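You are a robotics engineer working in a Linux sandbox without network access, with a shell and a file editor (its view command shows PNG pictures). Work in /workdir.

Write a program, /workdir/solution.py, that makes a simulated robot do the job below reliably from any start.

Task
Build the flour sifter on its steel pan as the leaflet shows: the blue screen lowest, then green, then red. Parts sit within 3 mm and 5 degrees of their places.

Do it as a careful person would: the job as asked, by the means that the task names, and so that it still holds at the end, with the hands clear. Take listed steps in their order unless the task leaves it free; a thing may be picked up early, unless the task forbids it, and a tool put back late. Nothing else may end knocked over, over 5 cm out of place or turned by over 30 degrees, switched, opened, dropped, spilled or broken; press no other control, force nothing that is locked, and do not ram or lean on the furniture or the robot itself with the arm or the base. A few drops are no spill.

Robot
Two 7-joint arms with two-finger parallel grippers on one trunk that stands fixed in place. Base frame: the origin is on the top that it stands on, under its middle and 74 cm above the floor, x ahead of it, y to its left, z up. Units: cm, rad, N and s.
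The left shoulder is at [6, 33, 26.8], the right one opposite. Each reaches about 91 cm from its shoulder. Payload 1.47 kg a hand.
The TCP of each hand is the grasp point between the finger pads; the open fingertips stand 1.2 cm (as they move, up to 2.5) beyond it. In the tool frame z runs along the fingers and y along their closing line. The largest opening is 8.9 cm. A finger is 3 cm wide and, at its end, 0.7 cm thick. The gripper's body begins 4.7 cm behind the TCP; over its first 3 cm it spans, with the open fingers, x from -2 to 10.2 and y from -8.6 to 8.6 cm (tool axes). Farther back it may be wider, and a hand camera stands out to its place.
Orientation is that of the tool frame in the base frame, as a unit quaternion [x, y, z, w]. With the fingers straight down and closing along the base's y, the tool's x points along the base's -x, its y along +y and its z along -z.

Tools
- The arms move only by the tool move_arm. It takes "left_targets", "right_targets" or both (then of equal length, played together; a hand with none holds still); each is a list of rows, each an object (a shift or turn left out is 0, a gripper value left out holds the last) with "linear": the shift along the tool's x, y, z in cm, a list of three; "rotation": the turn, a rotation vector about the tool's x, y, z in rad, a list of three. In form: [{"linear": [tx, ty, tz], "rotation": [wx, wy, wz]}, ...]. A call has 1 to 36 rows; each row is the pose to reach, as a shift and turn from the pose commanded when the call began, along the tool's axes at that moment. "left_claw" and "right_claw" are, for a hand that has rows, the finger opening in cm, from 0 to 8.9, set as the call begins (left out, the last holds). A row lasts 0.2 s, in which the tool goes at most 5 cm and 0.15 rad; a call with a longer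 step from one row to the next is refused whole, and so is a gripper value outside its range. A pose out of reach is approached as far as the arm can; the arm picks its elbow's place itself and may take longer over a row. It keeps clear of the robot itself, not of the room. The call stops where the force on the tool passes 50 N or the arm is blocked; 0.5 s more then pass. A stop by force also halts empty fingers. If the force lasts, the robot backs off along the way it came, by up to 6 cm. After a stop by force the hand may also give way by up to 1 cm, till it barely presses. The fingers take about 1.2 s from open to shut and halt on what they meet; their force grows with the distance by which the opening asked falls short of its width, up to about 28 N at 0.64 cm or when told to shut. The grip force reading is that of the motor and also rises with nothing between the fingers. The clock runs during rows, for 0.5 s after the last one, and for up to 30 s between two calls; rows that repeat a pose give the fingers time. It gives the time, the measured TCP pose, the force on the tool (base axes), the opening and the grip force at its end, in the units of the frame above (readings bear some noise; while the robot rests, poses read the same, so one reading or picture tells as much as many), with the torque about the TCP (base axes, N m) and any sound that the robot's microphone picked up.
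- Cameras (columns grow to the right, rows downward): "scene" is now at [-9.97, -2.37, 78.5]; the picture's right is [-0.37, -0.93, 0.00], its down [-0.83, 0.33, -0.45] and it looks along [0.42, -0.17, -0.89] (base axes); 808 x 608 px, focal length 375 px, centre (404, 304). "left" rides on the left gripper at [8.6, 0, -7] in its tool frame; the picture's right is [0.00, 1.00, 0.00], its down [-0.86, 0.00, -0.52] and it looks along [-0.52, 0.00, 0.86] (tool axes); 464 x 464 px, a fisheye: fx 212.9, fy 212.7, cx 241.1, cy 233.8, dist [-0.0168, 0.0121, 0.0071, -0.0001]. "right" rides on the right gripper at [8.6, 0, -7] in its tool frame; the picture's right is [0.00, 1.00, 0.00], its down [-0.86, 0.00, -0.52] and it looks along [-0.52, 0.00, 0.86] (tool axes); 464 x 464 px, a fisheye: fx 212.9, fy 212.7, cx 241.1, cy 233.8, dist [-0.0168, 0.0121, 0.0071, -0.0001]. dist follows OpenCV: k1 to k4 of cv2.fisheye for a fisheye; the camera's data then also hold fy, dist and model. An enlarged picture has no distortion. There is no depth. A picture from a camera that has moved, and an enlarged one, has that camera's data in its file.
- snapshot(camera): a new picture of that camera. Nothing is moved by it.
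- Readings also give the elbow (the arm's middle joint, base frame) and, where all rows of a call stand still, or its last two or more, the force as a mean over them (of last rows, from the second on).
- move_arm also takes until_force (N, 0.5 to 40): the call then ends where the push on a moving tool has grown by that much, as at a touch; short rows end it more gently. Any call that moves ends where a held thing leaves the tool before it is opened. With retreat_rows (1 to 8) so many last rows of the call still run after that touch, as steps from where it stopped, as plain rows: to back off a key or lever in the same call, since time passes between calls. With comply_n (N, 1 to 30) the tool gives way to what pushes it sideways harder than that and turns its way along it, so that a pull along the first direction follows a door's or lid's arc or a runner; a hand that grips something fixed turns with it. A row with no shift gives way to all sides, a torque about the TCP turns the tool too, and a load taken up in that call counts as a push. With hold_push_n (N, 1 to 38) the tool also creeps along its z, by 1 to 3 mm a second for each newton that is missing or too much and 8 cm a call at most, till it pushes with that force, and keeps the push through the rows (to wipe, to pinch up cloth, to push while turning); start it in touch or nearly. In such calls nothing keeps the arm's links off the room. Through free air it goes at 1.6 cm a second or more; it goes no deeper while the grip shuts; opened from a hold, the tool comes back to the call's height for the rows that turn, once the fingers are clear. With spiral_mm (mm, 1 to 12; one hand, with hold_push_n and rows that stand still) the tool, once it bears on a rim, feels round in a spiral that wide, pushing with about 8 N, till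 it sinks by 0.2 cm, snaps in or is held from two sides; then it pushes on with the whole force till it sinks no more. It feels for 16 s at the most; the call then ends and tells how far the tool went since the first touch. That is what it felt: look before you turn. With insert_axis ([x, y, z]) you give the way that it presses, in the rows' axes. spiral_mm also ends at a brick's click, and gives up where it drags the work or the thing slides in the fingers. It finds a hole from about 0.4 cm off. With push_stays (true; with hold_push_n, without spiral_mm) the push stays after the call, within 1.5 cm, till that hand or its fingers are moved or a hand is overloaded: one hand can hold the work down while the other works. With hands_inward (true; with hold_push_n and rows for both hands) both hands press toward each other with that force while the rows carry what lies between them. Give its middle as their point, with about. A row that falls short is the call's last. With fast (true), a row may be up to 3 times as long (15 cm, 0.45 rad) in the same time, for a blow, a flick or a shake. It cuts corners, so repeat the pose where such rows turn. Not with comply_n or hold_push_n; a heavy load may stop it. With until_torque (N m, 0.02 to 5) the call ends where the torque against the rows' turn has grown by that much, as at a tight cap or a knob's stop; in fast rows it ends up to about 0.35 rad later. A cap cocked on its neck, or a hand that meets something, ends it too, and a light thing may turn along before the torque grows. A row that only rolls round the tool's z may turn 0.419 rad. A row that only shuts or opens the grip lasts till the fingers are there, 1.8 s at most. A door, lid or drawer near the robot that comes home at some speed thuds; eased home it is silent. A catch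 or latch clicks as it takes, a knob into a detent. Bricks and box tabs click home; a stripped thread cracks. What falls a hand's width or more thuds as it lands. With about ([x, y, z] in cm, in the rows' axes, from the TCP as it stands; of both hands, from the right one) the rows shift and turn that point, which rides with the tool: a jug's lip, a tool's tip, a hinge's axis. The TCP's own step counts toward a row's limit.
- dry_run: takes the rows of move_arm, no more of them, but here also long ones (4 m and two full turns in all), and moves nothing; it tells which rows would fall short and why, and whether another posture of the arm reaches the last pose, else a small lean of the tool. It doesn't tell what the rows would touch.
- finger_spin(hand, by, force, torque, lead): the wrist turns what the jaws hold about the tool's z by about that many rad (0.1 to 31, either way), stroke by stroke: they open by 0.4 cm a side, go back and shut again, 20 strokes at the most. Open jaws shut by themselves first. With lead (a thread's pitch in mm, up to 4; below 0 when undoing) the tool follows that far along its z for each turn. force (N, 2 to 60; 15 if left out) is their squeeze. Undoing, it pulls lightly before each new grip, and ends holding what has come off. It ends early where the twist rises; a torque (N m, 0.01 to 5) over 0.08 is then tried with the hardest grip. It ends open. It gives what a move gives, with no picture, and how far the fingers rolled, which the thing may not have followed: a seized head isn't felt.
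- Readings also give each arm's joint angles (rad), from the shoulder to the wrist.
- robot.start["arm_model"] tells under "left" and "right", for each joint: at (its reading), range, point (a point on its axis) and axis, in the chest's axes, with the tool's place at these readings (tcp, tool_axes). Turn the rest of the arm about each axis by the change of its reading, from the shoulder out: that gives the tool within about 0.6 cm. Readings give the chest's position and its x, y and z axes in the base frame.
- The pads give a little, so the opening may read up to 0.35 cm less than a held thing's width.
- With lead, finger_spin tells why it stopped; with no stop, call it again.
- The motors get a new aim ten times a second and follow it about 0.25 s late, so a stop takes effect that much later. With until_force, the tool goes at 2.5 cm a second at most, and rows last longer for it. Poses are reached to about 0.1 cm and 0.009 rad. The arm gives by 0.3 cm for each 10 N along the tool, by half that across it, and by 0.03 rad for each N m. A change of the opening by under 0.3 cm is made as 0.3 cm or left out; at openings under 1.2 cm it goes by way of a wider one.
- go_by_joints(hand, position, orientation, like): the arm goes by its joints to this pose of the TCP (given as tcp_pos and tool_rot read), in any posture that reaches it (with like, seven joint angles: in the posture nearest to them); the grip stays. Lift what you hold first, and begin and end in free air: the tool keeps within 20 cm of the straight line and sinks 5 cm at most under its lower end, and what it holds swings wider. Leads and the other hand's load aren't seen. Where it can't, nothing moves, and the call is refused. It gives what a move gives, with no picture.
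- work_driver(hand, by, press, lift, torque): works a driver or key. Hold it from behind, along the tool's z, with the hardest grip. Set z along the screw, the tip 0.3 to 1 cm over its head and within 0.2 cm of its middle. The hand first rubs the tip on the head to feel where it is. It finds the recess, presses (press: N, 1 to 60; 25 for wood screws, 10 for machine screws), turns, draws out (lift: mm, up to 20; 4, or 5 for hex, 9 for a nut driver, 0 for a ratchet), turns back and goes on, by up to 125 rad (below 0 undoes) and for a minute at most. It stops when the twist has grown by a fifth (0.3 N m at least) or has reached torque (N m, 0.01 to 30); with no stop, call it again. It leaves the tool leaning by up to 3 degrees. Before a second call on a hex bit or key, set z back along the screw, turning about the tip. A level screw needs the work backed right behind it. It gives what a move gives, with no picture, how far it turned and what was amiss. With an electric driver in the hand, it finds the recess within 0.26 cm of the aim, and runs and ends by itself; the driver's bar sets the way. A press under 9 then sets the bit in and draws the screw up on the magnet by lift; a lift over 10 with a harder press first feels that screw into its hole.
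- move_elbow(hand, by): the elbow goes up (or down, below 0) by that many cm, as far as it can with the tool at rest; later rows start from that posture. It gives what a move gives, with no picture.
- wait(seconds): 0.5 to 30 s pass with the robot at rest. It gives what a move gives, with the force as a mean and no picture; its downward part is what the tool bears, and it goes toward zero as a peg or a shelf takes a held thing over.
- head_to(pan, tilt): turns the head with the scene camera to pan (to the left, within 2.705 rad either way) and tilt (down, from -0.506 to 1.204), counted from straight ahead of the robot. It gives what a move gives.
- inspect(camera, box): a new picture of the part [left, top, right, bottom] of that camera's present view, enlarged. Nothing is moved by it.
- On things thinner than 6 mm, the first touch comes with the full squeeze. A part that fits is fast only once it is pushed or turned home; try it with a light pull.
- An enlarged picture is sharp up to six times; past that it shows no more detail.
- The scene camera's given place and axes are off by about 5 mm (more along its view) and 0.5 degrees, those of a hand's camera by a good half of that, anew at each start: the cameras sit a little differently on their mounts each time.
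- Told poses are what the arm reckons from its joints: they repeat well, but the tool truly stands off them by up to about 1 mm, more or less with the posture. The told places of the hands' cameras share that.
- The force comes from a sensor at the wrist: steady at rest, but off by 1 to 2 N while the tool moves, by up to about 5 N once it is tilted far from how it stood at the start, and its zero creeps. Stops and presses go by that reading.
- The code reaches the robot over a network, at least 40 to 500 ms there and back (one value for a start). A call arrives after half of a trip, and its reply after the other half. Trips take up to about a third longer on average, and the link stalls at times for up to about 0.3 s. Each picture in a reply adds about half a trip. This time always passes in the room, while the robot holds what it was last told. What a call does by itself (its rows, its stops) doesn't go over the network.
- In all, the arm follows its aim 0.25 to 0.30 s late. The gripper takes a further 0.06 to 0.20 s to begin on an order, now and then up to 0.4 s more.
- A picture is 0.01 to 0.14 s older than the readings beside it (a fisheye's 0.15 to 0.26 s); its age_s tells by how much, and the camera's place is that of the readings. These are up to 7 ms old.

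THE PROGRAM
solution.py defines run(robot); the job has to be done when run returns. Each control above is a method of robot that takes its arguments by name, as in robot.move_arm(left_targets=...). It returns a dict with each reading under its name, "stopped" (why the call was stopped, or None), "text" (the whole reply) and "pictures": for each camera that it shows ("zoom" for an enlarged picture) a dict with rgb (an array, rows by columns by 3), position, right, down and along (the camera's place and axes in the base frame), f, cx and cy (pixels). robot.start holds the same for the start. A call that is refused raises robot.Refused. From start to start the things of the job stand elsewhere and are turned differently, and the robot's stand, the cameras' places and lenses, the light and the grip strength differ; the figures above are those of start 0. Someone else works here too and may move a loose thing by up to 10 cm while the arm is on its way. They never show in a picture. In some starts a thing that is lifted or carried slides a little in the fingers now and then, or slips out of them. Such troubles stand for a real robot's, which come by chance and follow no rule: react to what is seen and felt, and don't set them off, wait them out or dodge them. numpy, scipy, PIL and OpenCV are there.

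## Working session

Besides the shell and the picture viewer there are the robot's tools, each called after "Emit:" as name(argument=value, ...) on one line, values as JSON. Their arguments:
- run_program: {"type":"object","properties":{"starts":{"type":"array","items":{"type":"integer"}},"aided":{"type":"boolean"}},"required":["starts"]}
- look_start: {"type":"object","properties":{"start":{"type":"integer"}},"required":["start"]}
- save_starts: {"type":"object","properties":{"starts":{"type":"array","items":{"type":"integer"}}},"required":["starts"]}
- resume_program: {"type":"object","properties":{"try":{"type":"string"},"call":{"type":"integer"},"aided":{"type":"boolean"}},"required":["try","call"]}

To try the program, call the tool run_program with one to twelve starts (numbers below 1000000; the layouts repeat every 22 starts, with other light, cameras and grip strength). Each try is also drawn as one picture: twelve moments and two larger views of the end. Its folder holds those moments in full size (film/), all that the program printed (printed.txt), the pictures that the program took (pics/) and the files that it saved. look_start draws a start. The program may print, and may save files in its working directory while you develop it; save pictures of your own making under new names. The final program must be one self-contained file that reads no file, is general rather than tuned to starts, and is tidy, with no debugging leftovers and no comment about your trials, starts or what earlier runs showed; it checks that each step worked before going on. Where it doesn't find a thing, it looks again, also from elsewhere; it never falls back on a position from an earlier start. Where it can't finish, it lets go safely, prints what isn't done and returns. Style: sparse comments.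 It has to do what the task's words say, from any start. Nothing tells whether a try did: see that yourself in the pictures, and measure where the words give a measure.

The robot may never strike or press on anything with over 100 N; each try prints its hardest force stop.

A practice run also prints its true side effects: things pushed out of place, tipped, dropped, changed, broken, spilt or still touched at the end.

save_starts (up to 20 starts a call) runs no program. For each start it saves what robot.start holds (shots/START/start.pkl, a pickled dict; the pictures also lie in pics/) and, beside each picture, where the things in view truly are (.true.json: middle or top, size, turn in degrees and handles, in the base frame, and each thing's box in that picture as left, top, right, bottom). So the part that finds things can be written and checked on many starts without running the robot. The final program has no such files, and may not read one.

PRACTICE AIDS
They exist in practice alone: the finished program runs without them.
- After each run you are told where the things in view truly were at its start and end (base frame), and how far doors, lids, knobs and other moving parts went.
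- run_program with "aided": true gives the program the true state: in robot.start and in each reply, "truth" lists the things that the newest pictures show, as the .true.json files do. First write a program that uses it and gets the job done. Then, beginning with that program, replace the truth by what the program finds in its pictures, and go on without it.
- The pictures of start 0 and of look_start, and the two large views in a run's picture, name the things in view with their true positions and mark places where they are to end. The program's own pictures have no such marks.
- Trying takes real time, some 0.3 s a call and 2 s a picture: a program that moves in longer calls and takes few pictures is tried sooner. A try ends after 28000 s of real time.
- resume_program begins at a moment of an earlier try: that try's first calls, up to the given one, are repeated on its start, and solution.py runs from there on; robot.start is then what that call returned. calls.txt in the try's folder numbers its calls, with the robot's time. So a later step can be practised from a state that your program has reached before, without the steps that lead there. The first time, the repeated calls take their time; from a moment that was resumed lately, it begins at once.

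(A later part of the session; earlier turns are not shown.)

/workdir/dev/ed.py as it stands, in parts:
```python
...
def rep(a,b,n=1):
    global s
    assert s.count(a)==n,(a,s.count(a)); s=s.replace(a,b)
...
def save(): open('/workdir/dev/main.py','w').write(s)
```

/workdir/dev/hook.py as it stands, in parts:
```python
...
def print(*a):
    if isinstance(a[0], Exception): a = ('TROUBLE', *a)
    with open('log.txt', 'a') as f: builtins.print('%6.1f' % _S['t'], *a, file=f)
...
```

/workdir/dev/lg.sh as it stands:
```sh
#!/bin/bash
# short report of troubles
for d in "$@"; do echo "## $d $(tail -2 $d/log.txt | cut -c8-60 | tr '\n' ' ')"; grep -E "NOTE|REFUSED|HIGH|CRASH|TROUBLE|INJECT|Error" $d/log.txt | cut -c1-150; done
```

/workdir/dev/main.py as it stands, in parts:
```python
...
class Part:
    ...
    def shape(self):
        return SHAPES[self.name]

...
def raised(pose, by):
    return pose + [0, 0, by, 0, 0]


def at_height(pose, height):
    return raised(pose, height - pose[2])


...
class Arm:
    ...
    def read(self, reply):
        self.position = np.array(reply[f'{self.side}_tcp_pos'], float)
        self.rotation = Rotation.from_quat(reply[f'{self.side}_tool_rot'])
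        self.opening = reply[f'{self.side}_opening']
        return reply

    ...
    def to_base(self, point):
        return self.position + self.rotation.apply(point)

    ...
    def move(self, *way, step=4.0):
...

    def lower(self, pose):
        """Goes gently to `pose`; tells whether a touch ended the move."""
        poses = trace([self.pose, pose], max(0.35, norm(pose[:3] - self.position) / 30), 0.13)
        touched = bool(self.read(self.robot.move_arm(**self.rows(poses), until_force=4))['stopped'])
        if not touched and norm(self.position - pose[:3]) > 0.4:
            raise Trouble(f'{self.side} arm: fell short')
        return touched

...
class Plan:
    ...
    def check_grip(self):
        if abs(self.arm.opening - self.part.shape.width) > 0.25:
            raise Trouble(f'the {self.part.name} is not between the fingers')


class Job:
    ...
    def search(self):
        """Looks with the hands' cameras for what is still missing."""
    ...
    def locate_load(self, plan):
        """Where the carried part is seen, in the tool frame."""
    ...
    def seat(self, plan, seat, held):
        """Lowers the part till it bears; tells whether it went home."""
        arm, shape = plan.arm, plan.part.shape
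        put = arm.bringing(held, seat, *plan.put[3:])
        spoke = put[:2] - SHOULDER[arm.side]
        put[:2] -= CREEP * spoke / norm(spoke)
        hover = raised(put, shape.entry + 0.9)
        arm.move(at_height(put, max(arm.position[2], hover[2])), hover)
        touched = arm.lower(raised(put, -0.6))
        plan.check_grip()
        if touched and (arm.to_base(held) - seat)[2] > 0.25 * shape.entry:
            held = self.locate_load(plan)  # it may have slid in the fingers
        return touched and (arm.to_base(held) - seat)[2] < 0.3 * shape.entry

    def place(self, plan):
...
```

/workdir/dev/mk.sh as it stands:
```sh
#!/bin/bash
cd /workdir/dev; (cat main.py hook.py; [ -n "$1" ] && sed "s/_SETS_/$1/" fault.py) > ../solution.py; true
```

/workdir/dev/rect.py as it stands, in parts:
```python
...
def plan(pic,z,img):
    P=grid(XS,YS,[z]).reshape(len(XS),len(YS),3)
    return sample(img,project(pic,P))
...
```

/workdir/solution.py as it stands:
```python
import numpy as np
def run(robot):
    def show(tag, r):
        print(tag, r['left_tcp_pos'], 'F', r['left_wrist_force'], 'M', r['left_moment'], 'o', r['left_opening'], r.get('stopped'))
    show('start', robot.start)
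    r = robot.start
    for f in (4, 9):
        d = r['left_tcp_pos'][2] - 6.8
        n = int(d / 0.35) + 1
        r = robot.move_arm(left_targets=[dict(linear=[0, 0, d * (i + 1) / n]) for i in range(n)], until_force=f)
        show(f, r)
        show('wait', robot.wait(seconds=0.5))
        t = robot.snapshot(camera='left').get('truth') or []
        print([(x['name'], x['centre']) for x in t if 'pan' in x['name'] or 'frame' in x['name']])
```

```bash
cd /workdir/dev; cp main.py main_v5.py; cat ed.py; python3 - <<'EOF'
from ed import *
rep('''    def lower(self, pose):
        """Goes gently to `pose`; tells whether a touch ended the move."""''', '''    def lower(self, pose, force=4):
        """Goes gently to `pose`; tells whether a touch ended the move."""''')
rep("until_force=4))['stopped'])", "until_force=force))['stopped'])")
rep('''        hover = raised(put, shape.entry + 0.9)
        arm.move(at_height(put, max(arm.position[2], hover[2])), hover)
        touched = arm.lower(raised(put, -0.6))
        plan.check_grip()
        if touched and (arm.to_base(held) - seat)[2] > 0.25 * shape.entry:
            held = self.locate_load(plan)  # it may have slid in the fingers
        return touched and (arm.to_base(held) - seat)[2] < 0.3 * shape.entry
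''', '''        hover, below = raised(put, shape.entry + 0.9), raised(put, -0.6)

        def share_left():
            return (arm.to_base(held) - seat)[2] / shape.entry

        arm.move(at_height(put, max(arm.position[2], hover[2])), hover)
        touched = arm.lower(below)
        if touched and 0.2 < share_left() < 0.85:
            touched = arm.lower(below, force=9)  # a wall may bind on the way in
        plan.check_grip()
        if touched and share_left() > 0.25:
            held = self.locate_load(plan)  # it may have slid in the fingers
        return touched and share_left() < 0.3
''')
save()
EOF
diff main_v5.py main.py; ./mk.sh
```

```text
s=open('/workdir/dev/main.py').read()
def rep(a,b,n=1):
    global s
    assert s.count(a)==n,(a,s.count(a)); s=s.replace(a,b)
def between(a,b,new):
    global s
    i=s.index(a); j=s.index(b,i); s=s[:i]+new+s[j:]
def save(): open('/workdir/dev/main.py','w').write(s)
483c483
<     def lower(self, pose):
---
>     def lower(self, pose, force=4):
486c486
<         touched = bool(self.read(self.robot.move_arm(**self.rows(poses), until_force=4))['stopped'])
---
>         touched = bool(self.read(self.robot.move_arm(**self.rows(poses), until_force=force))['stopped'])
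859c859,863
<         hover = raised(put, shape.entry + 0.9)
---
>         hover, below = raised(put, shape.entry + 0.9), raised(put, -0.6)
> 
>         def share_left():
>             return (arm.to_base(held) - seat)[2] / shape.entry
> 
861c865,867
<         touched = arm.lower(raised(put, -0.6))
---
>         touched = arm.lower(below)
>         if touched and 0.2 < share_left() < 0.85:
>             touched = arm.lower(below, force=9)  # a wall may bind on the way in
863c869
<         if touched and (arm.to_base(held) - seat)[2] > 0.25 * shape.entry:
---
>         if touched and share_left() > 0.25:
865c871
<         return touched and (arm.to_base(held) - seat)[2] < 0.3 * shape.entry
---
>         return touched and share_left() < 0.3
```

Emit:
run_program(starts=[200,211,212,213,214,215,216,217,218,219,220,221])

```text
start 200: the program ran to its end; ended at 415 s after 227 calls; force stops 0; side effects: none; picture: runs/029_start200/film.png
truly, at the start (base frame, cm): sifter pan middle [26.6, -2.1, 1.8], turned 50.0 degrees; sieve frame middle [15.4, 19.2, 2.0], turned -176.0 degrees; fine screen middle [37.2, -36.9, 1.1], turned 127.0 degrees; sweeper middle [12.7, 6.6, 0.8], turned -179.0 degrees; sieve frame middle [10.9, -8.8, 2.0], turned -5.0 degrees; medium screen middle [40.4, 2.1, 1.1], turned -137.0 degrees; sweeper middle [6.0, -20.7, 0.8], turned -167.0 degrees; sieve frame middle [34.1, 16.5, 2.0], turned -124.0 degrees; coarse screen middle [23.5, -35.5, 1.1], turned -49.0 degrees; sweeper middle [21.8, -20.8, 0.8], turned -15.0 degrees; sifter lid middle [35.7, -16.6, 1.5], turned -78.0 degrees; flour sifter leaflet middle [58.4, -8.0, 13.3], turned -90.0 degrees; spindle middle [36.5, 32.8, 8.1], turned -90.0 degrees
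truly, at the end (base frame, cm): sifter pan middle [26.6, -2.1, 1.8], turned 50.0 degrees; sieve frame middle [26.6, -2.1, 8.2], turned 172.0 degrees; fine screen middle [26.6, -2.1, 5.0], turned 173.0 degrees; sweeper middle [25.9, -1.9, 5.1], turned 167.0 degrees; sieve frame middle [26.6, -2.1, 4.9], turned 5.0 degrees; medium screen middle [26.6, -2.1, 8.3], turned -137.0 degrees; sieve frame middle [26.6, -2.0, 11.5], turned -141.0 degrees; coarse screen middle [26.6, -2.0, 11.6], turned -4.0 degrees; sweeper middle [27.4, -2.1, 8.4], turned 0.0 degrees; sifter lid middle [26.6, -2.1, 14.3], turned -62.0 degrees

start 211: the program ran to its end; ended at 414 s after 243 calls; force stops 0; side effects: none; picture: runs/029_start211/film.png
truly, at the start (base frame, cm): sifter pan middle [26.7, -1.6, 1.8], turned 94.0 degrees; sieve frame middle [25.9, 10.9, 2.0], turned 52.0 degrees; fine screen middle [54.8, -34.1, 1.1], turned 62.0 degrees; sweeper middle [43.4, 29.1, 0.8], turned 36.0 degrees; sieve frame middle [12.0, -5.5, 2.0], turned -108.0 degrees; medium screen middle [40.0, 9.2, 1.1], turned -58.0 degrees; sweeper middle [20.2, -26.9, 0.8], turned 47.0 degrees; sieve frame middle [11.3, 10.9, 2.0], turned -87.0 degrees; coarse screen middle [41.9, -33.7, 1.1], turned -14.0 degrees; sweeper middle [30.0, 25.5, 0.8], turned 143.0 degrees; sifter lid middle [39.2, -19.8, 1.5], turned -100.0 degrees; flour sifter leaflet middle [63.4, -3.0, 13.3], turned -90.0 degrees; light switch rocker middle [73.4, -55.0, 45.3], turned to 7.0 degrees (shut -7.0, open 7.0)
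truly, at the end (base frame, cm): sifter pan middle [26.7, -1.6, 1.8], turned 94.0 degrees; sieve frame middle [26.8, -1.6, 8.2], turned 53.0 degrees; fine screen middle [26.7, -1.6, 5.0], turned 106.0 degrees; sweeper middle [27.4, -1.3, 8.4], turned 36.0 degrees; sieve frame middle [26.7, -1.6, 4.9], turned -104.0 degrees; medium screen middle [26.8, -1.7, 8.3], turned -73.0 degrees; sweeper middle [27.3, -1.0, 11.7], turned 46.0 degrees; sieve frame middle [26.8, -1.6, 11.5], turned -55.0 degrees; coarse screen middle [26.8, -1.6, 11.6], turned 31.0 degrees; sweeper middle [26.6, -0.8, 5.1], turned 98.0 degrees; sifter lid middle [26.8, -1.7, 14.3], turned -84.0 degrees
truly, parts that move: light switch rocker turns from -7 (shut) to 7 (open) degrees: 7 at the start, 7 to 7 on the way, 7 at the end

start 212: the program ran to its end; ended at 364 s after 227 calls; force stops 0; side effects: none; picture: runs/029_start212/film.png
truly, at the start (base frame, cm): sifter pan middle [29.4, 2.3, 1.8], turned 178.0 degrees; sieve frame middle [15.4, 13.1, 2.0], turned -152.0 degrees; fine screen middle [30.1, -12.9, 1.1], turned -106.0 degrees; sweeper middle [42.4, 20.6, 0.8], turned 34.0 degrees; sieve frame middle [15.5, -3.5, 2.0], turned -172.0 degrees; medium screen middle [27.9, 14.7, 1.1], turned -96.0 degrees; sweeper middle [45.5, -27.8, 0.8], turned 67.0 degrees; sieve frame middle [21.1, 30.2, 2.0], turned -152.0 degrees; coarse screen middle [12.9, -16.5, 1.1], turned -61.0 degrees; sweeper middle [39.8, 11.1, 0.8], turned -62.0 degrees; sifter lid middle [43.5, -5.0, 1.5], turned -90.0 degrees; flour sifter leaflet middle [58.4, 2.0, 13.3], turned -90.0 degrees; spindle middle [36.5, 42.8, 8.1], turned -90.0 degrees
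truly, at the end (base frame, cm): sifter pan middle [29.4, 2.3, 1.8], turned 178.0 degrees; sieve frame middle [29.3, 2.3, 8.2], turned -151.0 degrees; fine screen middle [29.3, 2.3, 5.0], turned -106.0 degrees; sweeper middle [29.9, 2.8, 8.4], turned 33.0 degrees; sieve frame middle [29.4, 2.3, 4.9], turned -157.0 degrees; medium screen middle [29.3, 2.3, 8.3], turned -111.0 degrees; sweeper middle [29.2, 3.1, 11.7], turned 97.0 degrees; sieve frame middle [29.4, 2.4, 11.5], turned -157.0 degrees; coarse screen middle [29.3, 2.4, 11.6], turned -46.0 degrees; sweeper middle [30.0, 2.0, 5.1], turned -31.0 degrees; sifter lid middle [29.3, 2.4, 14.3], turned -90.0 degrees

start 213: the program ran to its end; ended at 413 s after 223 calls; force stops 0; side effects: none; picture: runs/029_start213/film.png
truly, at the start (base frame, cm): sifter pan middle [34.1, -3.2, 1.8], turned -92.0 degrees; sieve frame middle [21.0, 10.0, 2.0], turned 113.0 degrees; fine screen middle [33.9, -19.8, 1.1], turned -31.0 degrees; sweeper middle [19.6, 25.7, 0.8], turned 166.0 degrees; sieve frame middle [17.8, -12.0, 2.0], turned 69.0 degrees; medium screen middle [37.6, 10.6, 1.1], turned -79.0 degrees; sweeper middle [15.2, -25.1, 0.8], turned -163.0 degrees; sieve frame middle [38.9, 25.4, 2.0], turned -170.0 degrees; coarse screen middle [36.2, -34.6, 1.1], turned -99.0 degrees; sweeper middle [47.3, 3.3, 0.8], turned -93.0 degrees; sifter lid middle [47.5, -8.4, 1.5], turned -86.0 degrees; flour sifter leaflet middle [63.9, -3.0, 13.3], turned -89.0 degrees
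truly, at the end (base frame, cm): sifter pan middle [34.1, -3.2, 1.8], turned -92.0 degrees; sieve frame middle [34.1, -3.2, 4.9], turned 99.0 degrees; fine screen middle [34.1, -3.2, 5.0], turned -14.0 degrees; sweeper middle [33.5, -2.8, 8.4], turned 140.0 degrees; sieve frame middle [34.1, -3.3, 8.2], turned 71.0 degrees; medium screen middle [34.1, -3.2, 8.3], turned -78.0 degrees; sweeper middle [33.4, -3.3, 11.7], turned -169.0 degrees; sieve frame middle [34.1, -3.2, 11.5], turned 162.0 degrees; coarse screen middle [34.1, -3.1, 11.6], turned -54.0 degrees; sweeper middle [34.1, -4.0, 5.1], turned -93.0 degrees; sifter lid middle [34.1, -3.2, 14.3], turned -85.0 degrees

start 214: the program ran to its end; ended at 377 s after 244 calls; force stops 0; side effects: none; picture: runs/029_start214/film.png
truly, at the start (base frame, cm): sifter pan middle [35.0, -13.0, 1.8], turned -90.0 degrees; sieve frame middle [19.3, -0.7, 2.0], turned -81.0 degrees; fine screen middle [22.6, -16.1, 1.1], turned 19.0 degrees; sweeper middle [53.6, 14.6, 0.8], turned 80.0 degrees; sieve frame middle [40.3, -43.9, 2.0], turned -136.0 degrees; medium screen middle [45.5, -9.4, 1.1], turned -10.0 degrees; sweeper middle [37.0, -24.4, 0.8], turned 160.0 degrees; sieve frame middle [24.0, 14.4, 2.0], turned 81.0 degrees; coarse screen middle [24.0, -33.9, 1.1], turned 15.0 degrees; sweeper middle [47.6, 2.1, 0.8], turned -72.0 degrees; sifter lid middle [48.2, -20.6, 1.5], turned -91.0 degrees; flour sifter leaflet middle [63.4, -13.0, 13.3], turned -90.0 degrees; spindle middle [41.5, 27.8, 8.1], turned -90.0 degrees; spindle holder middle [41.5, 27.8, 1.5], turned -90.0 degrees
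truly, at the end (base frame, cm): sifter pan middle [35.0, -13.0, 1.8], turned -90.0 degrees; sieve frame middle [35.0, -13.0, 8.2], turned -124.0 degrees; fine screen middle [35.0, -13.0, 5.0], turned 18.0 degrees; sweeper middle [34.7, -12.3, 8.4], turned 110.0 degrees; sieve frame middle [35.0, -13.0, 4.9], turned -133.0 degrees; medium screen middle [35.0, -13.0, 8.3], turned -27.0 degrees; sweeper middle [34.4, -12.5, 11.7], turned 145.0 degrees; sieve frame middle [35.0, -12.9, 11.5], turned 79.0 degrees; coarse screen middle [35.0, -12.9, 11.6], turned 45.0 degrees; sweeper middle [35.2, -13.7, 5.1], turned -71.0 degrees; sifter lid middle [35.0, -12.9, 14.3], turned -91.0 degrees

start 215: the program ran to its end; ended at 374 s after 244 calls; force stops 0; side effects: none; picture: runs/029_start215/film.png
truly, at the start (base frame, cm): sifter pan middle [29.6, 1.9, 1.8], turned -82.0 degrees; sieve frame middle [11.2, 11.3, 2.0], turned 164.0 degrees; fine screen middle [45.1, -26.1, 1.1], turned 16.0 degrees; sweeper middle [36.8, 26.3, 0.8], turned 119.0 degrees; sieve frame middle [19.4, -11.8, 2.0], turned -134.0 degrees; medium screen middle [28.2, 15.6, 1.1], turned -120.0 degrees; sweeper middle [19.3, -0.2, 0.8], turned 127.0 degrees; sieve frame middle [25.4, 29.0, 2.0], turned -85.0 degrees; coarse screen middle [40.5, -13.4, 1.1], turned -158.0 degrees; sweeper middle [48.7, 33.3, 0.8], turned 127.0 degrees; sifter lid middle [41.8, 2.3, 1.5], turned -21.0 degrees; flour sifter leaflet middle [59.1, 1.9, 13.3], turned -89.0 degrees; spindle middle [36.5, 42.8, 8.1], turned -90.0 degrees
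truly, at the end (base frame, cm): sifter pan middle [29.6, 1.9, 1.8], turned -82.0 degrees; sieve frame middle [29.6, 1.9, 4.9], turned 152.0 degrees; fine screen middle [29.7, 1.9, 5.0], turned 62.0 degrees; sweeper middle [29.7, 2.6, 5.1], turned 91.0 degrees; sieve frame middle [29.6, 1.9, 8.2], turned -118.0 degrees; medium screen middle [29.6, 2.0, 8.3], turned -135.0 degrees; sweeper middle [29.0, 1.6, 11.7], turned -158.0 degrees; sieve frame middle [29.6, 1.9, 11.5], turned -85.0 degrees; coarse screen middle [29.6, 1.9, 11.6], turned -175.0 degrees; sweeper middle [29.5, 2.7, 8.4], turned 98.0 degrees; sifter lid middle [29.6, 1.9, 14.3], turned -21.0 degrees

start 216: the program ran to its end; ended at 359 s after 253 calls; force stops 0; side effects: none; picture: runs/029_start216/film.png
truly, at the start (base frame, cm): sifter pan middle [35.2, -17.6, 1.8], turned -63.0 degrees; sieve frame middle [23.0, 1.9, 2.0], turned -121.0 degrees; fine screen middle [42.7, -31.5, 1.1], turned -83.0 degrees; sweeper middle [34.5, 6.1, 0.8], turned -131.0 degrees; sieve frame middle [11.3, -15.0, 2.0], turned -72.0 degrees; medium screen middle [23.2, -13.1, 1.1], turned 7.0 degrees; sweeper middle [42.8, -44.4, 0.8], turned -129.0 degrees; sieve frame middle [46.9, 17.2, 2.0], turned 87.0 degrees; coarse screen middle [26.7, -33.5, 1.1], turned 6.0 degrees; sweeper middle [40.0, -5.1, 0.8], turned 170.0 degrees; sifter lid middle [48.2, -19.4, 1.5], turned -92.0 degrees; flour sifter leaflet middle [64.4, -10.2, 13.3], turned -89.0 degrees; spindle middle [41.5, 27.8, 8.1], turned -90.0 degrees; spindle holder middle [41.5, 27.8, 1.5], turned -90.0 degrees; light switch rocker middle [73.4, -65.0, 45.3], turned to 7.0 degrees (shut -7.0, open 7.0)
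truly, at the end (base frame, cm): sifter pan middle [35.2, -17.6, 1.8], turned -63.0 degrees; sieve frame middle [35.2, -17.5, 4.9], turned -140.0 degrees; fine screen middle [35.3, -17.4, 5.0], turned -53.0 degrees; sweeper middle [34.6, -17.9, 11.7], turned -146.0 degrees; sieve frame middle [35.2, -17.5, 8.2], turned -54.0 degrees; medium screen middle [35.1, -17.6, 8.3], turned 7.0 degrees; sweeper middle [35.2, -18.3, 8.4], turned -83.0 degrees; sieve frame middle [35.3, -17.5, 11.5], turned 57.0 degrees; coarse screen middle [35.2, -17.6, 11.6], turned 36.0 degrees; sweeper middle [34.6, -17.4, 5.1], turned 173.0 degrees; sifter lid middle [35.3, -17.6, 14.3], turned -37.0 degrees
truly, parts that move: light switch rocker turns from -7 (shut) to 7 (open) degrees: 7 at the start, 7 to 7 on the way, 7 at the end

start 217: the program ran to its end; ended at 319 s after 219 calls; force stops 0; side effects: none; picture: runs/029_start217/film.png
truly, at the start (base frame, cm): sifter pan middle [28.7, -0.2, 1.8], turned -93.0 degrees; sieve frame middle [19.2, 18.5, 2.0], turned -3.0 degrees; fine screen middle [28.0, -12.2, 1.1], turned -77.0 degrees; sweeper middle [46.2, 32.2, 0.8], turned -102.0 degrees; sieve frame middle [12.3, 0.0, 2.0], turned -169.0 degrees; medium screen middle [30.5, 11.8, 1.1], turned 179.0 degrees; sweeper middle [15.9, -20.8, 0.8], turned 82.0 degrees; sieve frame middle [25.3, 29.8, 2.0], turned 179.0 degrees; coarse screen middle [35.4, -25.1, 1.1], turned 33.0 degrees; sweeper middle [43.0, 10.7, 0.8], turned -38.0 degrees; sifter lid middle [43.5, -5.0, 1.5], turned -90.0 degrees; flour sifter leaflet middle [58.4, 2.0, 13.3], turned -90.0 degrees; light switch rocker middle [68.4, -50.0, 45.3], turned to 7.0 degrees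 (shut -7.0, open 7.0); spindle middle [36.5, 42.8, 8.1], turned -90.0 degrees
truly, at the end (base frame, cm): sifter pan middle [28.8, -0.2, 1.8], turned -92.0 degrees; sieve frame middle [28.8, -0.2, 8.2], turned 12.0 degrees; fine screen middle [28.8, -0.2, 5.0], turned -77.0 degrees; sweeper middle [28.1, -0.6, 5.1], turned -148.0 degrees; sieve frame middle [28.8, -0.2, 4.9], turned -153.0 degrees; medium screen middle [28.8, -0.1, 8.3], turned 179.0 degrees; sweeper middle [28.8, 0.5, 11.7], turned 81.0 degrees; sieve frame middle [28.8, -0.2, 11.5], turned 102.0 degrees; coarse screen middle [28.7, -0.2, 11.6], turned 62.0 degrees; sweeper middle [29.3, -0.6, 8.4], turned -43.0 degrees; sifter lid middle [28.8, -0.2, 14.3], turned -90.0 degrees
truly, parts that move: light switch rocker turns from -7 (shut) to 7 (open) degrees: 7 at the start, 7 to 7 on the way, 7 at the end

start 218: the program ran to its end; ended at 382 s after 236 calls; force stops 0; side effects: none; picture: runs/029_start218/film.png
truly, at the start (base frame, cm): sifter pan middle [31.3, 0.6, 1.8], turned 2.0 degrees; sieve frame middle [13.8, 9.7, 2.0], turned 166.0 degrees; fine screen middle [38.5, -10.5, 1.1], turned -90.0 degrees; sweeper middle [55.8, 31.5, 0.8], turned -16.0 degrees; sieve frame middle [27.2, -13.4, 2.0], turned -167.0 degrees; medium screen middle [34.1, 15.2, 1.1], turned -87.0 degrees; sweeper middle [53.1, -30.7, 0.8], turned -151.0 degrees; sieve frame middle [33.1, 27.3, 2.0], turned -165.0 degrees; coarse screen middle [32.1, -28.9, 1.1], turned -102.0 degrees; sweeper middle [41.2, 5.2, 0.8], turned 165.0 degrees; sifter lid middle [48.5, -5.0, 1.5], turned -90.0 degrees; flour sifter leaflet middle [63.4, 2.0, 13.3], turned -90.0 degrees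; light switch rocker middle [73.4, -50.0, 45.3], turned to 7.0 degrees (shut -7.0, open 7.0); spindle middle [41.5, 42.8, 8.1], turned -90.0 degrees
truly, at the end (base frame, cm): sifter pan middle [31.3, 0.6, 1.8], turned 2.0 degrees; sieve frame middle [31.3, 0.6, 4.9], turned 156.0 degrees; fine screen middle [31.2, 0.7, 5.0], turned -75.0 degrees; sweeper middle [31.2, 0.1, 8.4], turned -106.0 degrees; sieve frame middle [31.3, 0.7, 8.2], turned -168.0 degrees; medium screen middle [31.4, 0.8, 8.3], turned -87.0 degrees; sweeper middle [31.6, 0.1, 11.7], turned -59.0 degrees; sieve frame middle [31.3, 0.7, 11.5], turned 164.0 degrees; coarse screen middle [31.3, 0.7, 11.6], turned -73.0 degrees; sweeper middle [30.5, 0.8, 5.1], turned 165.0 degrees; sifter lid middle [31.2, 0.7, 14.3], turned -90.0 degrees
truly, parts that move: light switch rocker turns from -7 (shut) to 7 (open) degrees: 7 at the start, 7 to 7 on the way, 7 at the end

start 219: the program ran to its end; ended at 389 s after 230 calls; force stops 0; side effects: none; picture: runs/029_start219/film.png
truly, at the start (base frame, cm): sifter pan middle [34.6, -1.4, 1.8], turned -93.0 degrees; sieve frame middle [19.7, 8.5, 2.0], turned -16.0 degrees; fine screen middle [45.7, -15.3, 1.1], turned -73.0 degrees; sweeper middle [46.7, 12.0, 0.8], turned -62.0 degrees; sieve frame middle [20.7, -5.3, 2.0], turned 164.0 degrees; medium screen middle [33.6, 10.1, 1.1], turned -75.0 degrees; sweeper middle [34.7, -13.2, 0.8], turned 2.0 degrees; sieve frame middle [30.9, 24.1, 2.0], turned 144.0 degrees; coarse screen middle [29.4, -24.5, 1.1], turned -103.0 degrees; sweeper middle [42.2, 25.1, 0.8], turned 88.0 degrees; sifter lid middle [47.9, 1.2, 1.5], turned 94.0 degrees; flour sifter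 leaflet middle [64.2, -4.8, 13.3], turned -89.0 degrees; spindle middle [41.5, 37.8, 8.1], turned -90.0 degrees
truly, at the end (base frame, cm): sifter pan middle [34.6, -1.4, 1.8], turned -93.0 degrees; sieve frame middle [34.6, -1.5, 8.2], turned -29.0 degrees; fine screen middle [34.6, -1.5, 5.0], turned -56.0 degrees; sweeper middle [34.8, -2.1, 11.7], turned -78.0 degrees; sieve frame middle [34.7, -1.5, 4.9], turned 164.0 degrees; medium screen middle [34.6, -1.4, 8.3], turned -74.0 degrees; sweeper middle [35.4, -1.7, 5.1], turned -12.0 degrees; sieve frame middle [34.6, -1.5, 11.5], turned 115.0 degrees; coarse screen middle [34.6, -1.4, 11.6], turned -88.0 degrees; sweeper middle [34.8, -0.7, 8.4], turned 73.0 degrees; sifter lid middle [34.6, -1.4, 14.3], turned 94.0 degrees

start 220: the program ran to its end; ended at 311 s after 219 calls; force stops 0; side effects: none; picture: runs/029_start220/film.png
truly, at the start (base frame, cm): sifter pan middle [36.4, -22.3, 1.8], turned -92.0 degrees; sieve frame middle [11.9, -6.0, 2.0], turned -95.0 degrees; fine screen middle [34.2, -33.4, 1.1], turned -4.0 degrees; sweeper middle [43.8, 2.6, 0.8], turned 51.0 degrees; sieve frame middle [19.4, -48.2, 2.0], turned 2.0 degrees; medium screen middle [46.1, -11.7, 1.1], turned -91.0 degrees; sweeper middle [38.8, -55.5, 0.8], turned 158.0 degrees; sieve frame middle [24.8, 1.8, 2.0], turned 161.0 degrees; coarse screen middle [31.4, -45.6, 1.1], turned -91.0 degrees; sweeper middle [22.2, -23.4, 0.8], turned 32.0 degrees; sifter lid middle [46.0, -34.3, 1.5], turned -66.0 degrees; spindle middle [41.5, 17.8, 8.1], turned -90.0 degrees; spindle holder middle [41.5, 17.8, 1.5], turned -90.0 degrees; flour sifter leaflet middle [63.4, -23.0, 13.3], turned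 -90.0 degrees; ring burr middle [31.8, 24.0, 1.2], turned -90.0 degrees; bush middle [25.5, 21.5, 0.9], turned -90.0 degrees
truly, at the end (base frame, cm): sifter pan middle [36.4, -22.3, 1.8], turned -92.0 degrees; sieve frame middle [36.4, -22.2, 8.2], turned -140.0 degrees; fine screen middle [36.3, -22.2, 5.0], turned -34.0 degrees; sweeper middle [37.1, -21.8, 8.4], turned 36.0 degrees; sieve frame middle [36.5, -22.3, 11.5], turned 31.0 degrees; medium screen middle [36.5, -22.2, 8.3], turned -91.0 degrees; sweeper middle [35.6, -22.5, 5.1], turned -158.0 degrees; sieve frame middle [36.4, -22.2, 4.9], turned 132.0 degrees; coarse screen middle [36.5, -22.2, 11.6], turned -61.0 degrees; sweeper middle [37.2, -21.8, 11.7], turned 32.0 degrees; sifter lid middle [36.4, -22.2, 14.3], turned -51.0 degrees

start 221: the program ran to its end; ended at 440 s after 231 calls; force stops 0; side effects: none; picture: runs/029_start221/film.png
truly, at the start (base frame, cm): sifter pan middle [41.8, 5.8, 1.8], turned -1.0 degrees; sieve frame middle [24.6, 12.0, 2.0], turned 87.0 degrees; fine screen middle [29.6, -8.1, 1.1], turned 80.0 degrees; sweeper middle [44.7, 16.9, 0.8], turned 58.0 degrees; sieve frame middle [13.5, -13.4, 2.0], turned 167.0 degrees; medium screen middle [23.1, 26.8, 1.1], turned 49.0 degrees; sweeper middle [47.4, -19.4, 0.8], turned 119.0 degrees; sieve frame middle [42.0, 30.9, 2.0], turned -154.0 degrees; coarse screen middle [31.5, -27.7, 1.1], turned -99.0 degrees; sweeper middle [28.8, 2.4, 0.8], turned 172.0 degrees; sifter lid middle [46.6, -6.7, 1.5], turned -84.0 degrees; flour sifter leaflet middle [63.4, 2.0, 13.3], turned -90.0 degrees; spindle middle [41.5, 42.8, 8.1], turned -90.0 degrees; spindle holder middle [41.5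, 42.8, 1.5], turned -90.0 degrees
truly, at the end (base frame, cm): sifter pan middle [41.8, 5.8, 1.8], turned -1.0 degrees; sieve frame middle [41.7, 5.9, 8.2], turned 71.0 degrees; fine screen middle [41.8, 5.8, 5.0], turned 96.0 degrees; sweeper middle [42.4, 5.4, 11.7], turned -32.0 degrees; sieve frame middle [41.8, 5.8, 11.5], turned -147.0 degrees; medium screen middle [41.8, 5.8, 8.3], turned 19.0 degrees; sweeper middle [41.4, 6.5, 5.1], turned 119.0 degrees; sieve frame middle [41.8, 5.8, 4.9], turned 177.0 degrees; coarse screen middle [41.8, 5.8, 11.6], turned -69.0 degrees; sweeper middle [41.1, 6.0, 8.4], turned 172.0 degrees; sifter lid middle [41.8, 5.8, 14.3], turned -84.0 degrees
```

```bash
cd /workdir; dev/lg.sh runs/029*; ls runs/029_start218 | grep -v pkl; cat summ.py | head -40; cat runs/029_start218/printed.txt | head; grep -E "==|seat|drift|fit" runs/029_start218/log.txt | cut -c1-150
```

```text
## runs/029_start200 The sifter is built. cpu 13.5 
## runs/029_start211 The sifter is built. cpu 14.4 
 185.0 TROUBLE the fingers met something on the way down to the green screen
## runs/029_start212 The sifter is built. cpu 12.7 
## runs/029_start213 The sifter is built. cpu 13.4 
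## runs/029_start214 The sifter is built. cpu 17.0 
  35.2 TROUBLE the frame is not between the fingers
## runs/029_start215 The sifter is built. cpu 16.0 
 246.3 TROUBLE the red screen is not between the fingers
## runs/029_start216 The sifter is built. cpu 16.0 
 298.4    NOTE move_arm stopped in row 6 (right hand): the held thing left the tool; the commanded pose is now the measured one []
 298.4 TROUBLE right arm: stopped in row 6 (right hand): the held thing left the tool; the commanded pose is now the measured one
## runs/029_start217 The sifter is built. cpu 13.4 
## runs/029_start218 The sifter is built. cpu 14.6 
 194.0 TROUBLE the sweeper is not between the fingers
## runs/029_start219 The sifter is built. cpu 13.1 
## runs/029_start220 The sifter is built. cpu 14.6 
## runs/029_start221 The sifter is built. cpu 13.2 
calls.txt
err.txt
film
film.png
log.txt
pics
printed.txt
solution.py
import json,pickle,sys
for s in range(24):
    st=pickle.load(open(f'shots/{s}/start.pkl','rb'))
    T={}
    for c in ('scene','left','right'):
        for t in json.load(open(f'shots/{s}/pics/000_{c}.true.json'))['things']:
            if 'centre' in t: T[(t['name'],tuple(t['centre']))]=t
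            else: print(t)
    print('==',s,st['left_tcp_pos'],st['right_tcp_pos'],st.get('head pan, tilt'),st['chest position'])
    print('  ', '; '.join(f"{k[0].replace('sifter ','').replace(' screen','').replace('sieve ','')} {k[1][0]:.0f},{k[1][1]:.0f}"+(f" T{t['tilt']}" if t.get('tilt') else '') for k,t in sorted(T.items())))
  26.1 == 1 frame right grasp [10.42 10.47  4.5   1.31  0.  ] put [28.23  2.26  7.4   1.05  0.  ] clear 4.4
  35.1    fit 2 frame [13.84  9.9  -0.25] d [-0.56  0.5  -0.25] tilt [0.1 0. ] f 494 score 0.67
  45.5    fit 3 pan [31.4   0.9  -0.23] d [-0.4   0.7  -0.02] tilt [0.2 0.2] f 353 score 0.72
  45.5    drift [0. 0.] true 
  45.5    fit 4 frame [29.18 -4.31  5.39] d [0.16 0.27 0.03] tilt [ 0.2 -0.3] f 354 score 0.61
  50.3    seat True [-0.01 -0.06  0.02] 
  53.0    fit 5 frame [31.4   0.8   2.66] d [ 0.  -0.1 -0. ] tilt [ 0.1 -0. ] f 619 score 0.68
  53.0    fit 6 pan [31.4   0.8   3.07] d [ 0.  -0.1 -0. ] tilt [ 0.1 -0. ] f 524 score 0.66
  53.0    drift [ 0.   -0.09] true 
  58.6 == 2 blue screen right grasp [ 39.   -11.     3.2    0.52   0.  ] put [31.3   0.63  7.1   0.79  0.  ] clear 2.8
  65.2    fit 7 blue [ 38.76 -10.39  -0.23] d [-0.41  0.5   0.01] tilt [0.2 0. ] f 532 score 0.73
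  75.3    fit 8 pan [31.44  0.76  3.06] d [-0.   -0.01 -0.01] tilt [0.1 0.1] f 332 score 0.79
  75.3    drift [ 0.   -0.09] true 
  75.3    fit 9 blue [27.44 -3.22  8.73] d [-0.02 -0.08  0.  ] tilt [ 0.2 -0.1] f 398 score 0.71
  81.4    seat True [ 0.04  0.01 -0.03] 
  84.2    fit 10 blue [31.45  0.85  3.66] d [ 0.01  0.09 -0.  ] tilt [ 0.1 -0.2] f 697 score 0.66
  84.2    fit 11 pan [31.45  0.75  3.06] d [ 0.01 -0.01 -0.01] tilt [ 0.1 -0.1] f 553 score 0.74
  84.2    drift [ 0.01 -0.1 ] true 
  89.0 == 3 sweeper right grasp [42.8   4.6   3.22  0.79  0.  ] put [31.28  0.62  7.52  0.79  0.  ] clear 3.0
  95.6    fit 12 sweeper [42.13  5.18 -0.14] d [-0.84  0.45  0.1 ] tilt [-0.1 -0.3] f 1022 score 0.84
 105.3    fit 13 pan [31.45  0.78  3.07] d [ 0.    0.03 -0.  ] tilt [0.1 0. ] f 335 score 0.81
 105.3    drift [ 0.01 -0.09] true 
 105.3    fit 14 blue [31.44  0.84  3.62] d [-0.01  0.05 -0.04] tilt [-0.1 -0.2] f 521 score 0.62
 105.3    fit 15 sweeper [27.58 -3.09  8.61] d [ 0.   -0.04 -0.08] tilt [-0.1 -0. ] f 1002 score 0.73
 111.3    seat True [-0.04 -0.07 -0.05] 
 114.2    fit 16 sweeper [31.45  0.88  4.14] d [0.01 0.04 0.12] tilt [ 0.  -0.1] f 1528 score 0.73
 114.2    fit 17 pan [31.46  0.78  3.06] d [ 0.01  0.01 -0.01] tilt [ 0.1 -0.1] f 551 score 0.74
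 114.2    drift [ 0.02 -0.07] true 
 119.9 == 4 frame right grasp [ 30.91 -17.11   4.5    0.79   0.  ] put [34.2  -2.26 10.7   0.79  0.  ] clear 5.1
 126.8    fit 18 frame [ 27.41 -13.24  -0.26] d [-0.76  0.84 -0.02] tilt [ 0.1 -0.1] f 495 score 0.74
 136.6    fit 19 pan [31.42  0.77  3.03] d [-0.04 -0.01 -0.04] tilt [-0.  0.] f 350 score 0.77
 136.6    drift [ 0.   -0.08] true 
 136.6    fit 20 frame [27.53 -3.17  8.62] d [-0.04 -0.01 -0.06] tilt [ 0.3 -0.1] f 352 score 0.71
 141.4    seat True [-0.   -0.06  0.01] 
 144.4    fit 21 frame [31.45  0.76  5.94] d [ 0.03 -0.01  0.02] tilt [ 0.1 -0.1] f 623 score 0.67
 144.4    fit 22 pan [31.44  0.76  6.34] d [ 0.   -0.01 -0.02] tilt [ 0.1 -0.1] f 529 score 0.73
 144.4    drift [ 0.01 -0.09] true 
 149.0 == 5 green screen right grasp [34.6  14.8   3.2   1.05  0.  ] put [31.28  0.65 10.4   1.05  0.  ] clear 3.8
 156.4    fit 23 green [34.18 15.39 -0.21] d [-0.54  0.44  0.03] tilt [0.2 0. ] f 536 score 0.65
 167.1    fit 24 pan [31.38  0.84  6.37] d [-0.02  0.04  0.01] tilt [0.1 0. ] f 332 score 0.79
 167.1    drift [-0.01 -0.07] true 
 167.1    fit 25 green [28.58 -4.01 11.93] d [-0.04  0.   -0.05] tilt [0.2 0. ] f 396 score 0.66
 173.2    seat True [ 0.03  0.01 -0.06] 
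 176.0    fit 26 green [31.46  0.93  6.96] d [ 0.08  0.09 -0.01] tilt [ 0.2 -0.1] f 695 score 0.62
 176.0    fit 27 pan [31.4   0.85  6.34] d [ 0.01  0.03 -0.02] tilt [ 0.1 -0. ] f 547 score 0.75
 176.0    drift [ 0.   -0.04] true 
 181.4 == 6 sweeper right grasp [ 54.6  -31.     3.22   0.     0.  ] put [31.25  0.67 10.82  0.79  0.  ] clear 4.1
 187.9    fit 28 sweeper [ 54.1  -30.33  -0.18] d [-0.73  0.7   0.06] tilt [ 0.  -0.3] f 1020 score 0.83
 211.3 == 6 sweeper left grasp [56.   31.8   3.22  0.79  0.  ] put [31.25  0.67 10.82 -0.79  0.  ] clear 3.0
 219.1    fit 30 sweeper [55.35 31.9   0.25] d [-0.65  0.1   0.25] tilt [ 0.  -0.3] f 1024 score 0.78
 230.6    fit 31 pan [31.54  0.5   6.78] d [ 0.29 -0.16 -0.03] tilt [-0.2 -0.2] f 327 score 0.78
 230.6    drift [ 0.01 -0.04] true 
 230.6    fit 32 green [31.58  0.55  7.38] d [ 0.04  0.05 -0.  ] tilt [-0.4 -0.3] f 503 score 0.56
 230.6    fit 33 sweeper [27.28  4.69 12.46] d [-0.26  0.28 -0.02] tilt [-0.3 -0.2] f 970 score 0.71
 236.6    seat True [ 0.03  0.07 -0.09] 
 239.3    fit 34 sweeper [31.65  0.5   7.89] d [ 0.06 -0.05  0.1 ] tilt [-0.1 -0.2] f 1510 score 0.74
 239.3    fit 35 pan [31.5   0.49  6.76] d [-0.03 -0.02 -0.03] tilt [-0.2 -0.3] f 546 score 0.72
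 239.3    drift [-0.02 -0.06] true 
 243.9 == 7 frame left grasp [35.07 31.18  4.5  -0.26  0.  ] put [34.16  3.55 14.   -0.79  0.  ] clear 3.1
 249.4    fit 36 frame [33.37 27.22  0.14] d [-0.92  0.02 -0.03] tilt [-0.1 -0.5] f 481 score 0.71
 260.4    fit 37 pan [31.49  0.48  6.76] d [-0.01 -0.01 -0.02] tilt [-0.  -0.3] f 334 score 0.68
 260.4    drift [-0.03 -0.07] true 
 260.4    fit 38 frame [27.62  4.44 12.3 ] d [-0.1   0.07 -0.01] tilt [ 0.1 -0.4] f 334 score 0.70
 265.3    seat True [-0.01  0.03 -0.04] 
 268.2    fit 39 frame [31.6   0.56  9.66] d [0.11 0.08 0.  ] tilt [-0.3 -0.4] f 608 score 0.68
 268.2    fit 40 pan [31.59  0.57 10.06] d [ 0.09  0.09 -0.01] tilt [-0.2 -0.4] f 513 score 0.73
 268.2    drift [0.06 0.01] true 
 285.0 == 8 red screen right grasp [ 32.6  -29.4    3.2    0.26   0.  ] put [31.34  0.7  13.7   0.79  0.  ] clear 13.9
 290.5    fit 41 red [ 32.46 -28.84  -0.22] d [-0.36  0.5   0.02] tilt [ 0.2 -0.3] f 529 score 0.66
 301.2    fit 42 pan [31.54  0.93  9.66] d [0.03 0.07 0.01] tilt [0.1 0.1] f 334 score 0.75
 301.2    drift [0.08 0.06] true 
 301.2    fit 43 red [27.49 -3.25 15.36] d [-0.07 -0.19  0.02] tilt [ 0.4 -0.1] f 396 score 0.67
 307.3    seat True [-0.01 -0.05 -0.02] 
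 310.3    fit 44 red [31.44  0.87 10.29] d [-0.1  -0.06  0.02] tilt [ 0.2 -0.3] f 690 score 0.65
 310.3    fit 45 pan [31.47  0.86  9.64] d [-0.06 -0.05 -0.02] tilt [ 0.1 -0.1] f 551 score 0.73
 310.3    drift [0.03 0.01] true 
 314.7 == 9 sweeper right grasp [ 60.8  -29.6    3.22  -0.79   0.  ] put [31.31  0.69 14.12  0.79  0.  ] clear 3.4
 321.2    fit 46 sweeper [ 60.   -29.19  -0.15] d [-0.97  0.57  0.09] tilt [-0.1 -0.3] f 1045 score 0.82
 332.6    fit 47 pan [31.46  0.87  9.65] d [-0.01  0.   -0.  ] tilt [0.2 0. ] f 327 score 0.78
 332.6    drift [0.02 0.01] true 
 332.6    fit 48 red [31.42  0.88 10.31] d [-0.04  0.01  0.05] tilt [ 0.3 -0.2] f 511 score 0.56
 332.6    fit 49 sweeper [27.53 -3.19 15.18] d [-0.03 -0.11  0.  ] tilt [-0.2 -0.1] f 1011 score 0.67
 338.8    seat True [-0.01  0.02 -0.1 ] 
 341.9    fit 50 sweeper [31.48  0.9  10.85] d [0.06 0.03 0.14] tilt [-0.3 -0.1] f 1531 score 0.76
 341.9    fit 51 pan [31.49  0.82  9.65] d [ 0.02 -0.05 -0.01] tilt [ 0.1 -0. ] f 553 score 0.72
 341.9    drift [ 0.04 -0.03] true 
 347.2 == 10 lid right grasp [49.2  -5.4   3.85  0.79  0.  ] put [31.32  0.65 16.65  0.79  0.  ] clear 2.5
 354.0    fit 52 lid [48.71 -4.81 -0.23] d [-0.66  0.42  0.01] tilt [ 0.1 -0. ] f 505 score 0.69
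 364.2    fit 53 pan [31.46  0.86  9.65] d [-0.02  0.04 -0.01] tilt [0.1 0.1] f 358 score 0.81
 364.2    drift [ 0.03 -0.02] true 
 364.2    fit 54 lid [27.65 -3.18 15.35] d [ 0.05 -0.07 -0.03] tilt [0.2 0.1] f 371 score 0.71
 369.1    seat True [ 0.03 -0.   -0.01] 
 372.0    fit 55 lid [31.45  0.89 12.56] d [-0.01  0.03  0.01] tilt [-0.  -0.1] f 627 score 0.74
```

```bash
cd /workdir/dev; python3 -m pyflakes main.py 2>&1 | head; awk 'length>120{print FILENAME": "FNR": "length}' main.py; python3 - <<'EOF'
import ast,re
src=open('main.py').read()
t=ast.parse(src)
names=set()
for n in ast.walk(t):
    if isinstance(n,(ast.FunctionDef,ast.ClassDef)): names.add(n.name)
    if isinstance(n,ast.Assign):
        for x in n.targets:
            for y in ast.walk(x):
                if isinstance(y,ast.Name): names.add(y.id)
                if isinstance(y,ast.Attribute): names.add(y.attr)
    if isinstance(n,ast.ImportFrom):
        for a in n.names: names.add(a.name)
for n in sorted(names):
    if len(re.findall(r'\b'+re.escape(n)+r'\b',src))<2: print('once:',n)
print([l.strip()[l.strip().index('#'):] for l in src.split('\n') if '#' in l])
EOF
awk '$1>285 && $1<345' ../runs/029_start216/log.txt | cut -c1-170
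```

```text
python3.13: No module named pyflakes
once: __getitem__
once: run
['# circles that show in a picture: radius, height', '# rings that block the view: inner and outer radius, foot, top', '# height of the fingertips over the foot in the grip', '# distance of the grip from the axis', '# thickness at the grip', '# way from the first possible touch down to the seat', "# The leaflet's order, with the height of each part's foot.", '# of the hand away from its shoulder, as it comes down on something', '# middle of its foot', '# rotation vector', '# Geometry', '# Pictures', '# a mesh is full of colourless edges', "# the part's foot in the tool frame", '# pose at the part', '# pose at the stack', '# plans for the next part', '# parts that were not confirmed by a close look', '# What is known of the table', "# Measuring with a hand's camera; places are as that camera sees them", '# Planning', '# a curved wall twists between leaning pads', '# The steps', '# a wall may bind on the way in', '# it may have slid in the fingers', "# The joints have play: aim toward the pan's axis, so that it doesn't add up.", '# from above, the open stack resembles the lid']
 285.6 == 10 lid right grasp [ 49.8  -19.6    3.85   0.79   0.  ] put [ 35.28 -17.46  16.65   0.52   0.  ] clear 3.8
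 287.1    route [ 50. -20.  14.] [ 47. -22.  14.] [ 39. -27.  21.] gap 3.3 cpu 0.04
 291.1    fit 50 lid [ 48.39 -19.1    0.2 ] d [-1.62  0.33 -0.  ] tilt [0.2 0.2] f 496 score 0.69
 296.6    route [ 48. -19.   9.] [ 47. -20.   9.] [ 31. -20.  19.] gap 1.5 cpu 0.18
 298.4    NOTE move_arm stopped in row 6 (right hand): the held thing left the tool; the commanded pose is now the measured one []
 298.4 TROUBLE right arm: stopped in row 6 (right hand): the held thing left the tool; the commanded pose is now the measured one
 309.7   view 51 stack [ 35.28 -17.46]  missing ['lid']
 309.7   leaflets (np.float64(56.800000000000054), [array([-32. ,  11.2])]) clutter [[60.0, 57.0, 1.0], [59.0, 60.0, 1.0], [59.0, 44.0, 3.0], [50.0, 38.0, 2.0], [43.0, 28
 312.4   view 52 stack [ 35.28 -17.46]  missing ['lid']
 314.9   view 53 stack [ 35.28 -17.46] lid[ 48. -19.] missing []
 320.1    route [ 35. -17.  23.] [ 37. -20.  23.] [ 40. -27.  21.] gap 5.0 cpu 0.02
 322.9    fit 54 sweeper [ 35.57 -17.31  11.33] d [0.04 0.05 0.23] tilt [0. 0.] f 1731 score 0.77
 322.9    fit 55 pan [ 35.51 -17.34  10.05] d [-0.01  0.03 -0.05] tilt [ 0.2 -0.1] f 661 score 0.75
 322.9    drift [0.08 0.05] true 
 326.9 == 10 lid right grasp [ 48.   -19.4    3.85  -1.05   0.  ] put [ 35.27 -17.45  16.65   0.     0.  ] clear 2.8
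 328.9    route [ 48. -19.  12.] [ 45. -22.  12.] [ 39. -27.  21.] gap 2.9 cpu 0.05
 333.5    fit 56 lid [ 47.63 -19.77   0.24] d [-0.47 -0.12  0.04] tilt [0. 0.] f 493 score 0.75
 339.1    route [ 48. -20.   9.] [ 47. -18.   9.] [ 30. -17.  19.] gap 1.5 cpu 0.20
 343.8    fit 57 pan [ 35.53 -17.54  10.11] d [-0.01 -0.05  0.01] tilt [ 0.1 -0.1] f 340 score 0.79
 343.8    drift [0.07 0.04] true 
 343.8    fit 58 lid [ 30.01 -17.64  15.68] d [-0.03  0.   -0.01] tilt [ 0.3 -0.1] f 352 score 0.68
 343.8    held [-0.03 -0.    0.01] o 2.16
```

```bash
cd /workdir; for d in runs/0*; do [ -f $d/log.txt ] && awk -v d=$d '/ == /{n=$3" "$4" "$5" "$6} /INJECT/{inj=1} /NOTE.*left the tool/{print d, n, $1, $6,$7,$8, inj?"inj":""}' $d/log.txt; done | cut -c1-140; ls -d runs/0* | wc -l
```

```text
runs/013_start53 10 lid right grasp 315.3 row 5 (right 
runs/013_start53 10 lid left grasp 357.5 row 4 (left 
runs/020_start152 9 sweeper left grasp 304.7 row 4 (left 
runs/021_start158 10 lid left grasp 576.2 row 8 (left 
runs/022_start160 1 lid right grasp 126.9 row 5 (right 
runs/022_start162 1 frame right grasp 241.3 row 12 (right 
runs/022_start162 6 sweeper right grasp 553.5 row 16 (right 
runs/023_start162 10 lid right grasp 560.5 row 8 (right 
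runs/024_start154 1 lid right grasp 140.4 row 6 (right 
runs/024_start162 10 lid right grasp 586.7 row 10 (right 
runs/025_start182 1 pan right grasp 91.1 row 7 (right 
runs/026_start203 10 lid right grasp 375.8 row 6 (right 
runs/029_start216 10 lid right grasp 298.4 row 6 (right 
143
```

```bash
cd /workdir; python3 - <<'EOF'
import glob,re,collections,numpy as np
D=collections.defaultdict(list)
for f in sorted(glob.glob('runs/0*/log.txt')):
    txt=open(f).read()
    if 'INJECT' in txt: continue
    name=None;first=False
    for l in txt.split('\n'):
        m=re.search(r'== (\d+) (\w+)',l)
        if m: name=m.group(2); first=True
        m=re.search(r'held \[([^\]]*)\] o ([\d.]+)',l)
        if m and first:
            v=list(map(float,m.group(1).split())); first=False
            D[name].append((v[2],float(m.group(2)),f[5:17]))
for n,v in D.items():
    z=np.array([x[0] for x in v]);o=np.array([x[1] for x in v])
    print(n,len(v),'z pct',np.percentile(z,[1,10,50,90,99]).round(2),'o',np.percentile(o,[1,50,99]).round(2),[(x[0],x[2]) for x in v if abs(x[0])>0.33])
EOF
sed -n 1,60p dev/fault.py
```

```text
frame 328 z pct [-0.4  -0.09 -0.02  0.13  0.59] o [0.5  0.55 0.61] [(0.54, '012_start5/l'), (0.35, '013_start58/'), (0.46, '014_start53/'), (0.41, '014_start53/'), (0.49, '014_start64/'), (0.52, '014_start65/'), (0.62, '014_start66/'), (0.58, '015_start53/'), (0.59, '019_start133'), (0.62, '019_start136'), (0.41, '019_start138'), (-0.42, '019_start138'), (0.59, '020_start144'), (-0.36, '021_start155'), (0.37, '021_start156'), (0.45, '022_start160'), (-0.44, '023_start171'), (0.55, '025_start178'), (0.46, '025_start180'), (-0.54, '025_start180'), (-0.59, '025_start180'), (0.51, '029_start211'), (0.36, '029_start214'), (0.55, '029_start216')]
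blue 109 z pct [-0.11 -0.05  0.01  0.09  0.47] o [1.15 1.2  1.22] [(0.36, '012_start41/'), (0.48, '026_start200'), (0.66, '026_start203')]
sweeper 320 z pct [-0.2  -0.07  0.02  0.09  0.17] o [1.99 2.05 2.09] []
green 109 z pct [-0.2  -0.05  0.02  0.08  0.5 ] o [1.15 1.2  1.22] [(0.53, '013_start57/'), (-0.46, '022_start162'), (0.62, '029_start213')]
red 105 z pct [-0.09 -0.04  0.03  0.1   0.62] o [1.15 1.2  1.22] [(0.63, '013_start57/'), (0.63, '019_start140'), (0.38, '021_start156'), (0.5, '026_start203')]
lid 100 z pct [-0.09 -0.03  0.02  0.09  0.31] o [2.15 2.2  2.21] [(0.43, '023_start167')]

# ---------------- injected faults ----------------
_SETS = _SETS_
_F = {}
_place, _seat, _add = Job.place, Job.seat, Job.add_part
def _fault(s, kind):
    if _F.get(s.built) == kind: print('   INJECT', kind); del _F[s.built]; return True
def _drop(plan):
    plan.arm.grip(plan.part.shape.width + 1.2); plan.arm.grip(0); raise Trouble('dropped')
def place(s, plan):
    if _fault(s, 'lift'): plan.arm.move(raised(plan.grasp, 6)); _drop(plan)
    if _fault(s, 'high'): plan.arm.move(*s.carry(plan)[:2]); _drop(plan)
    if _fault(s, 'view'): plan.arm.move(*s.carry(plan)); _drop(plan)
    return _place(s, plan)
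def seat(s, plan, at, held):
    if _fault(s, 'hover'):
        put = plan.arm.bringing(held, at, *plan.put[3:]); plan.arm.move(at_height(put, plan.arm.position[2]), raised(put, plan.part.shape.entry + .5)); _drop(plan)
    if _fault(s, 'perch'): _seat(s, plan, at + [.3, .4, 0], held); return True
    if _fault(s, 'off'): return _seat(s, plan, at + [-.3, .3, 0], held)
    return _seat(s, plan, at, held)
def add_part(s):
    if _fault(s, 'stack'): s.calibration.state[:4] += [-3, 5, -3, 5]
    return _add(s)
Job.place, Job.seat, Job.add_part = place, seat, add_part
_run2 = run
def run(robot):
    k = int(robot.start['pictures']['scene']['rgb'].sum()) % len(_SETS); _F.update(_SETS[k]); print('FAULTS', _SETS[k]); _run2(robot)
```

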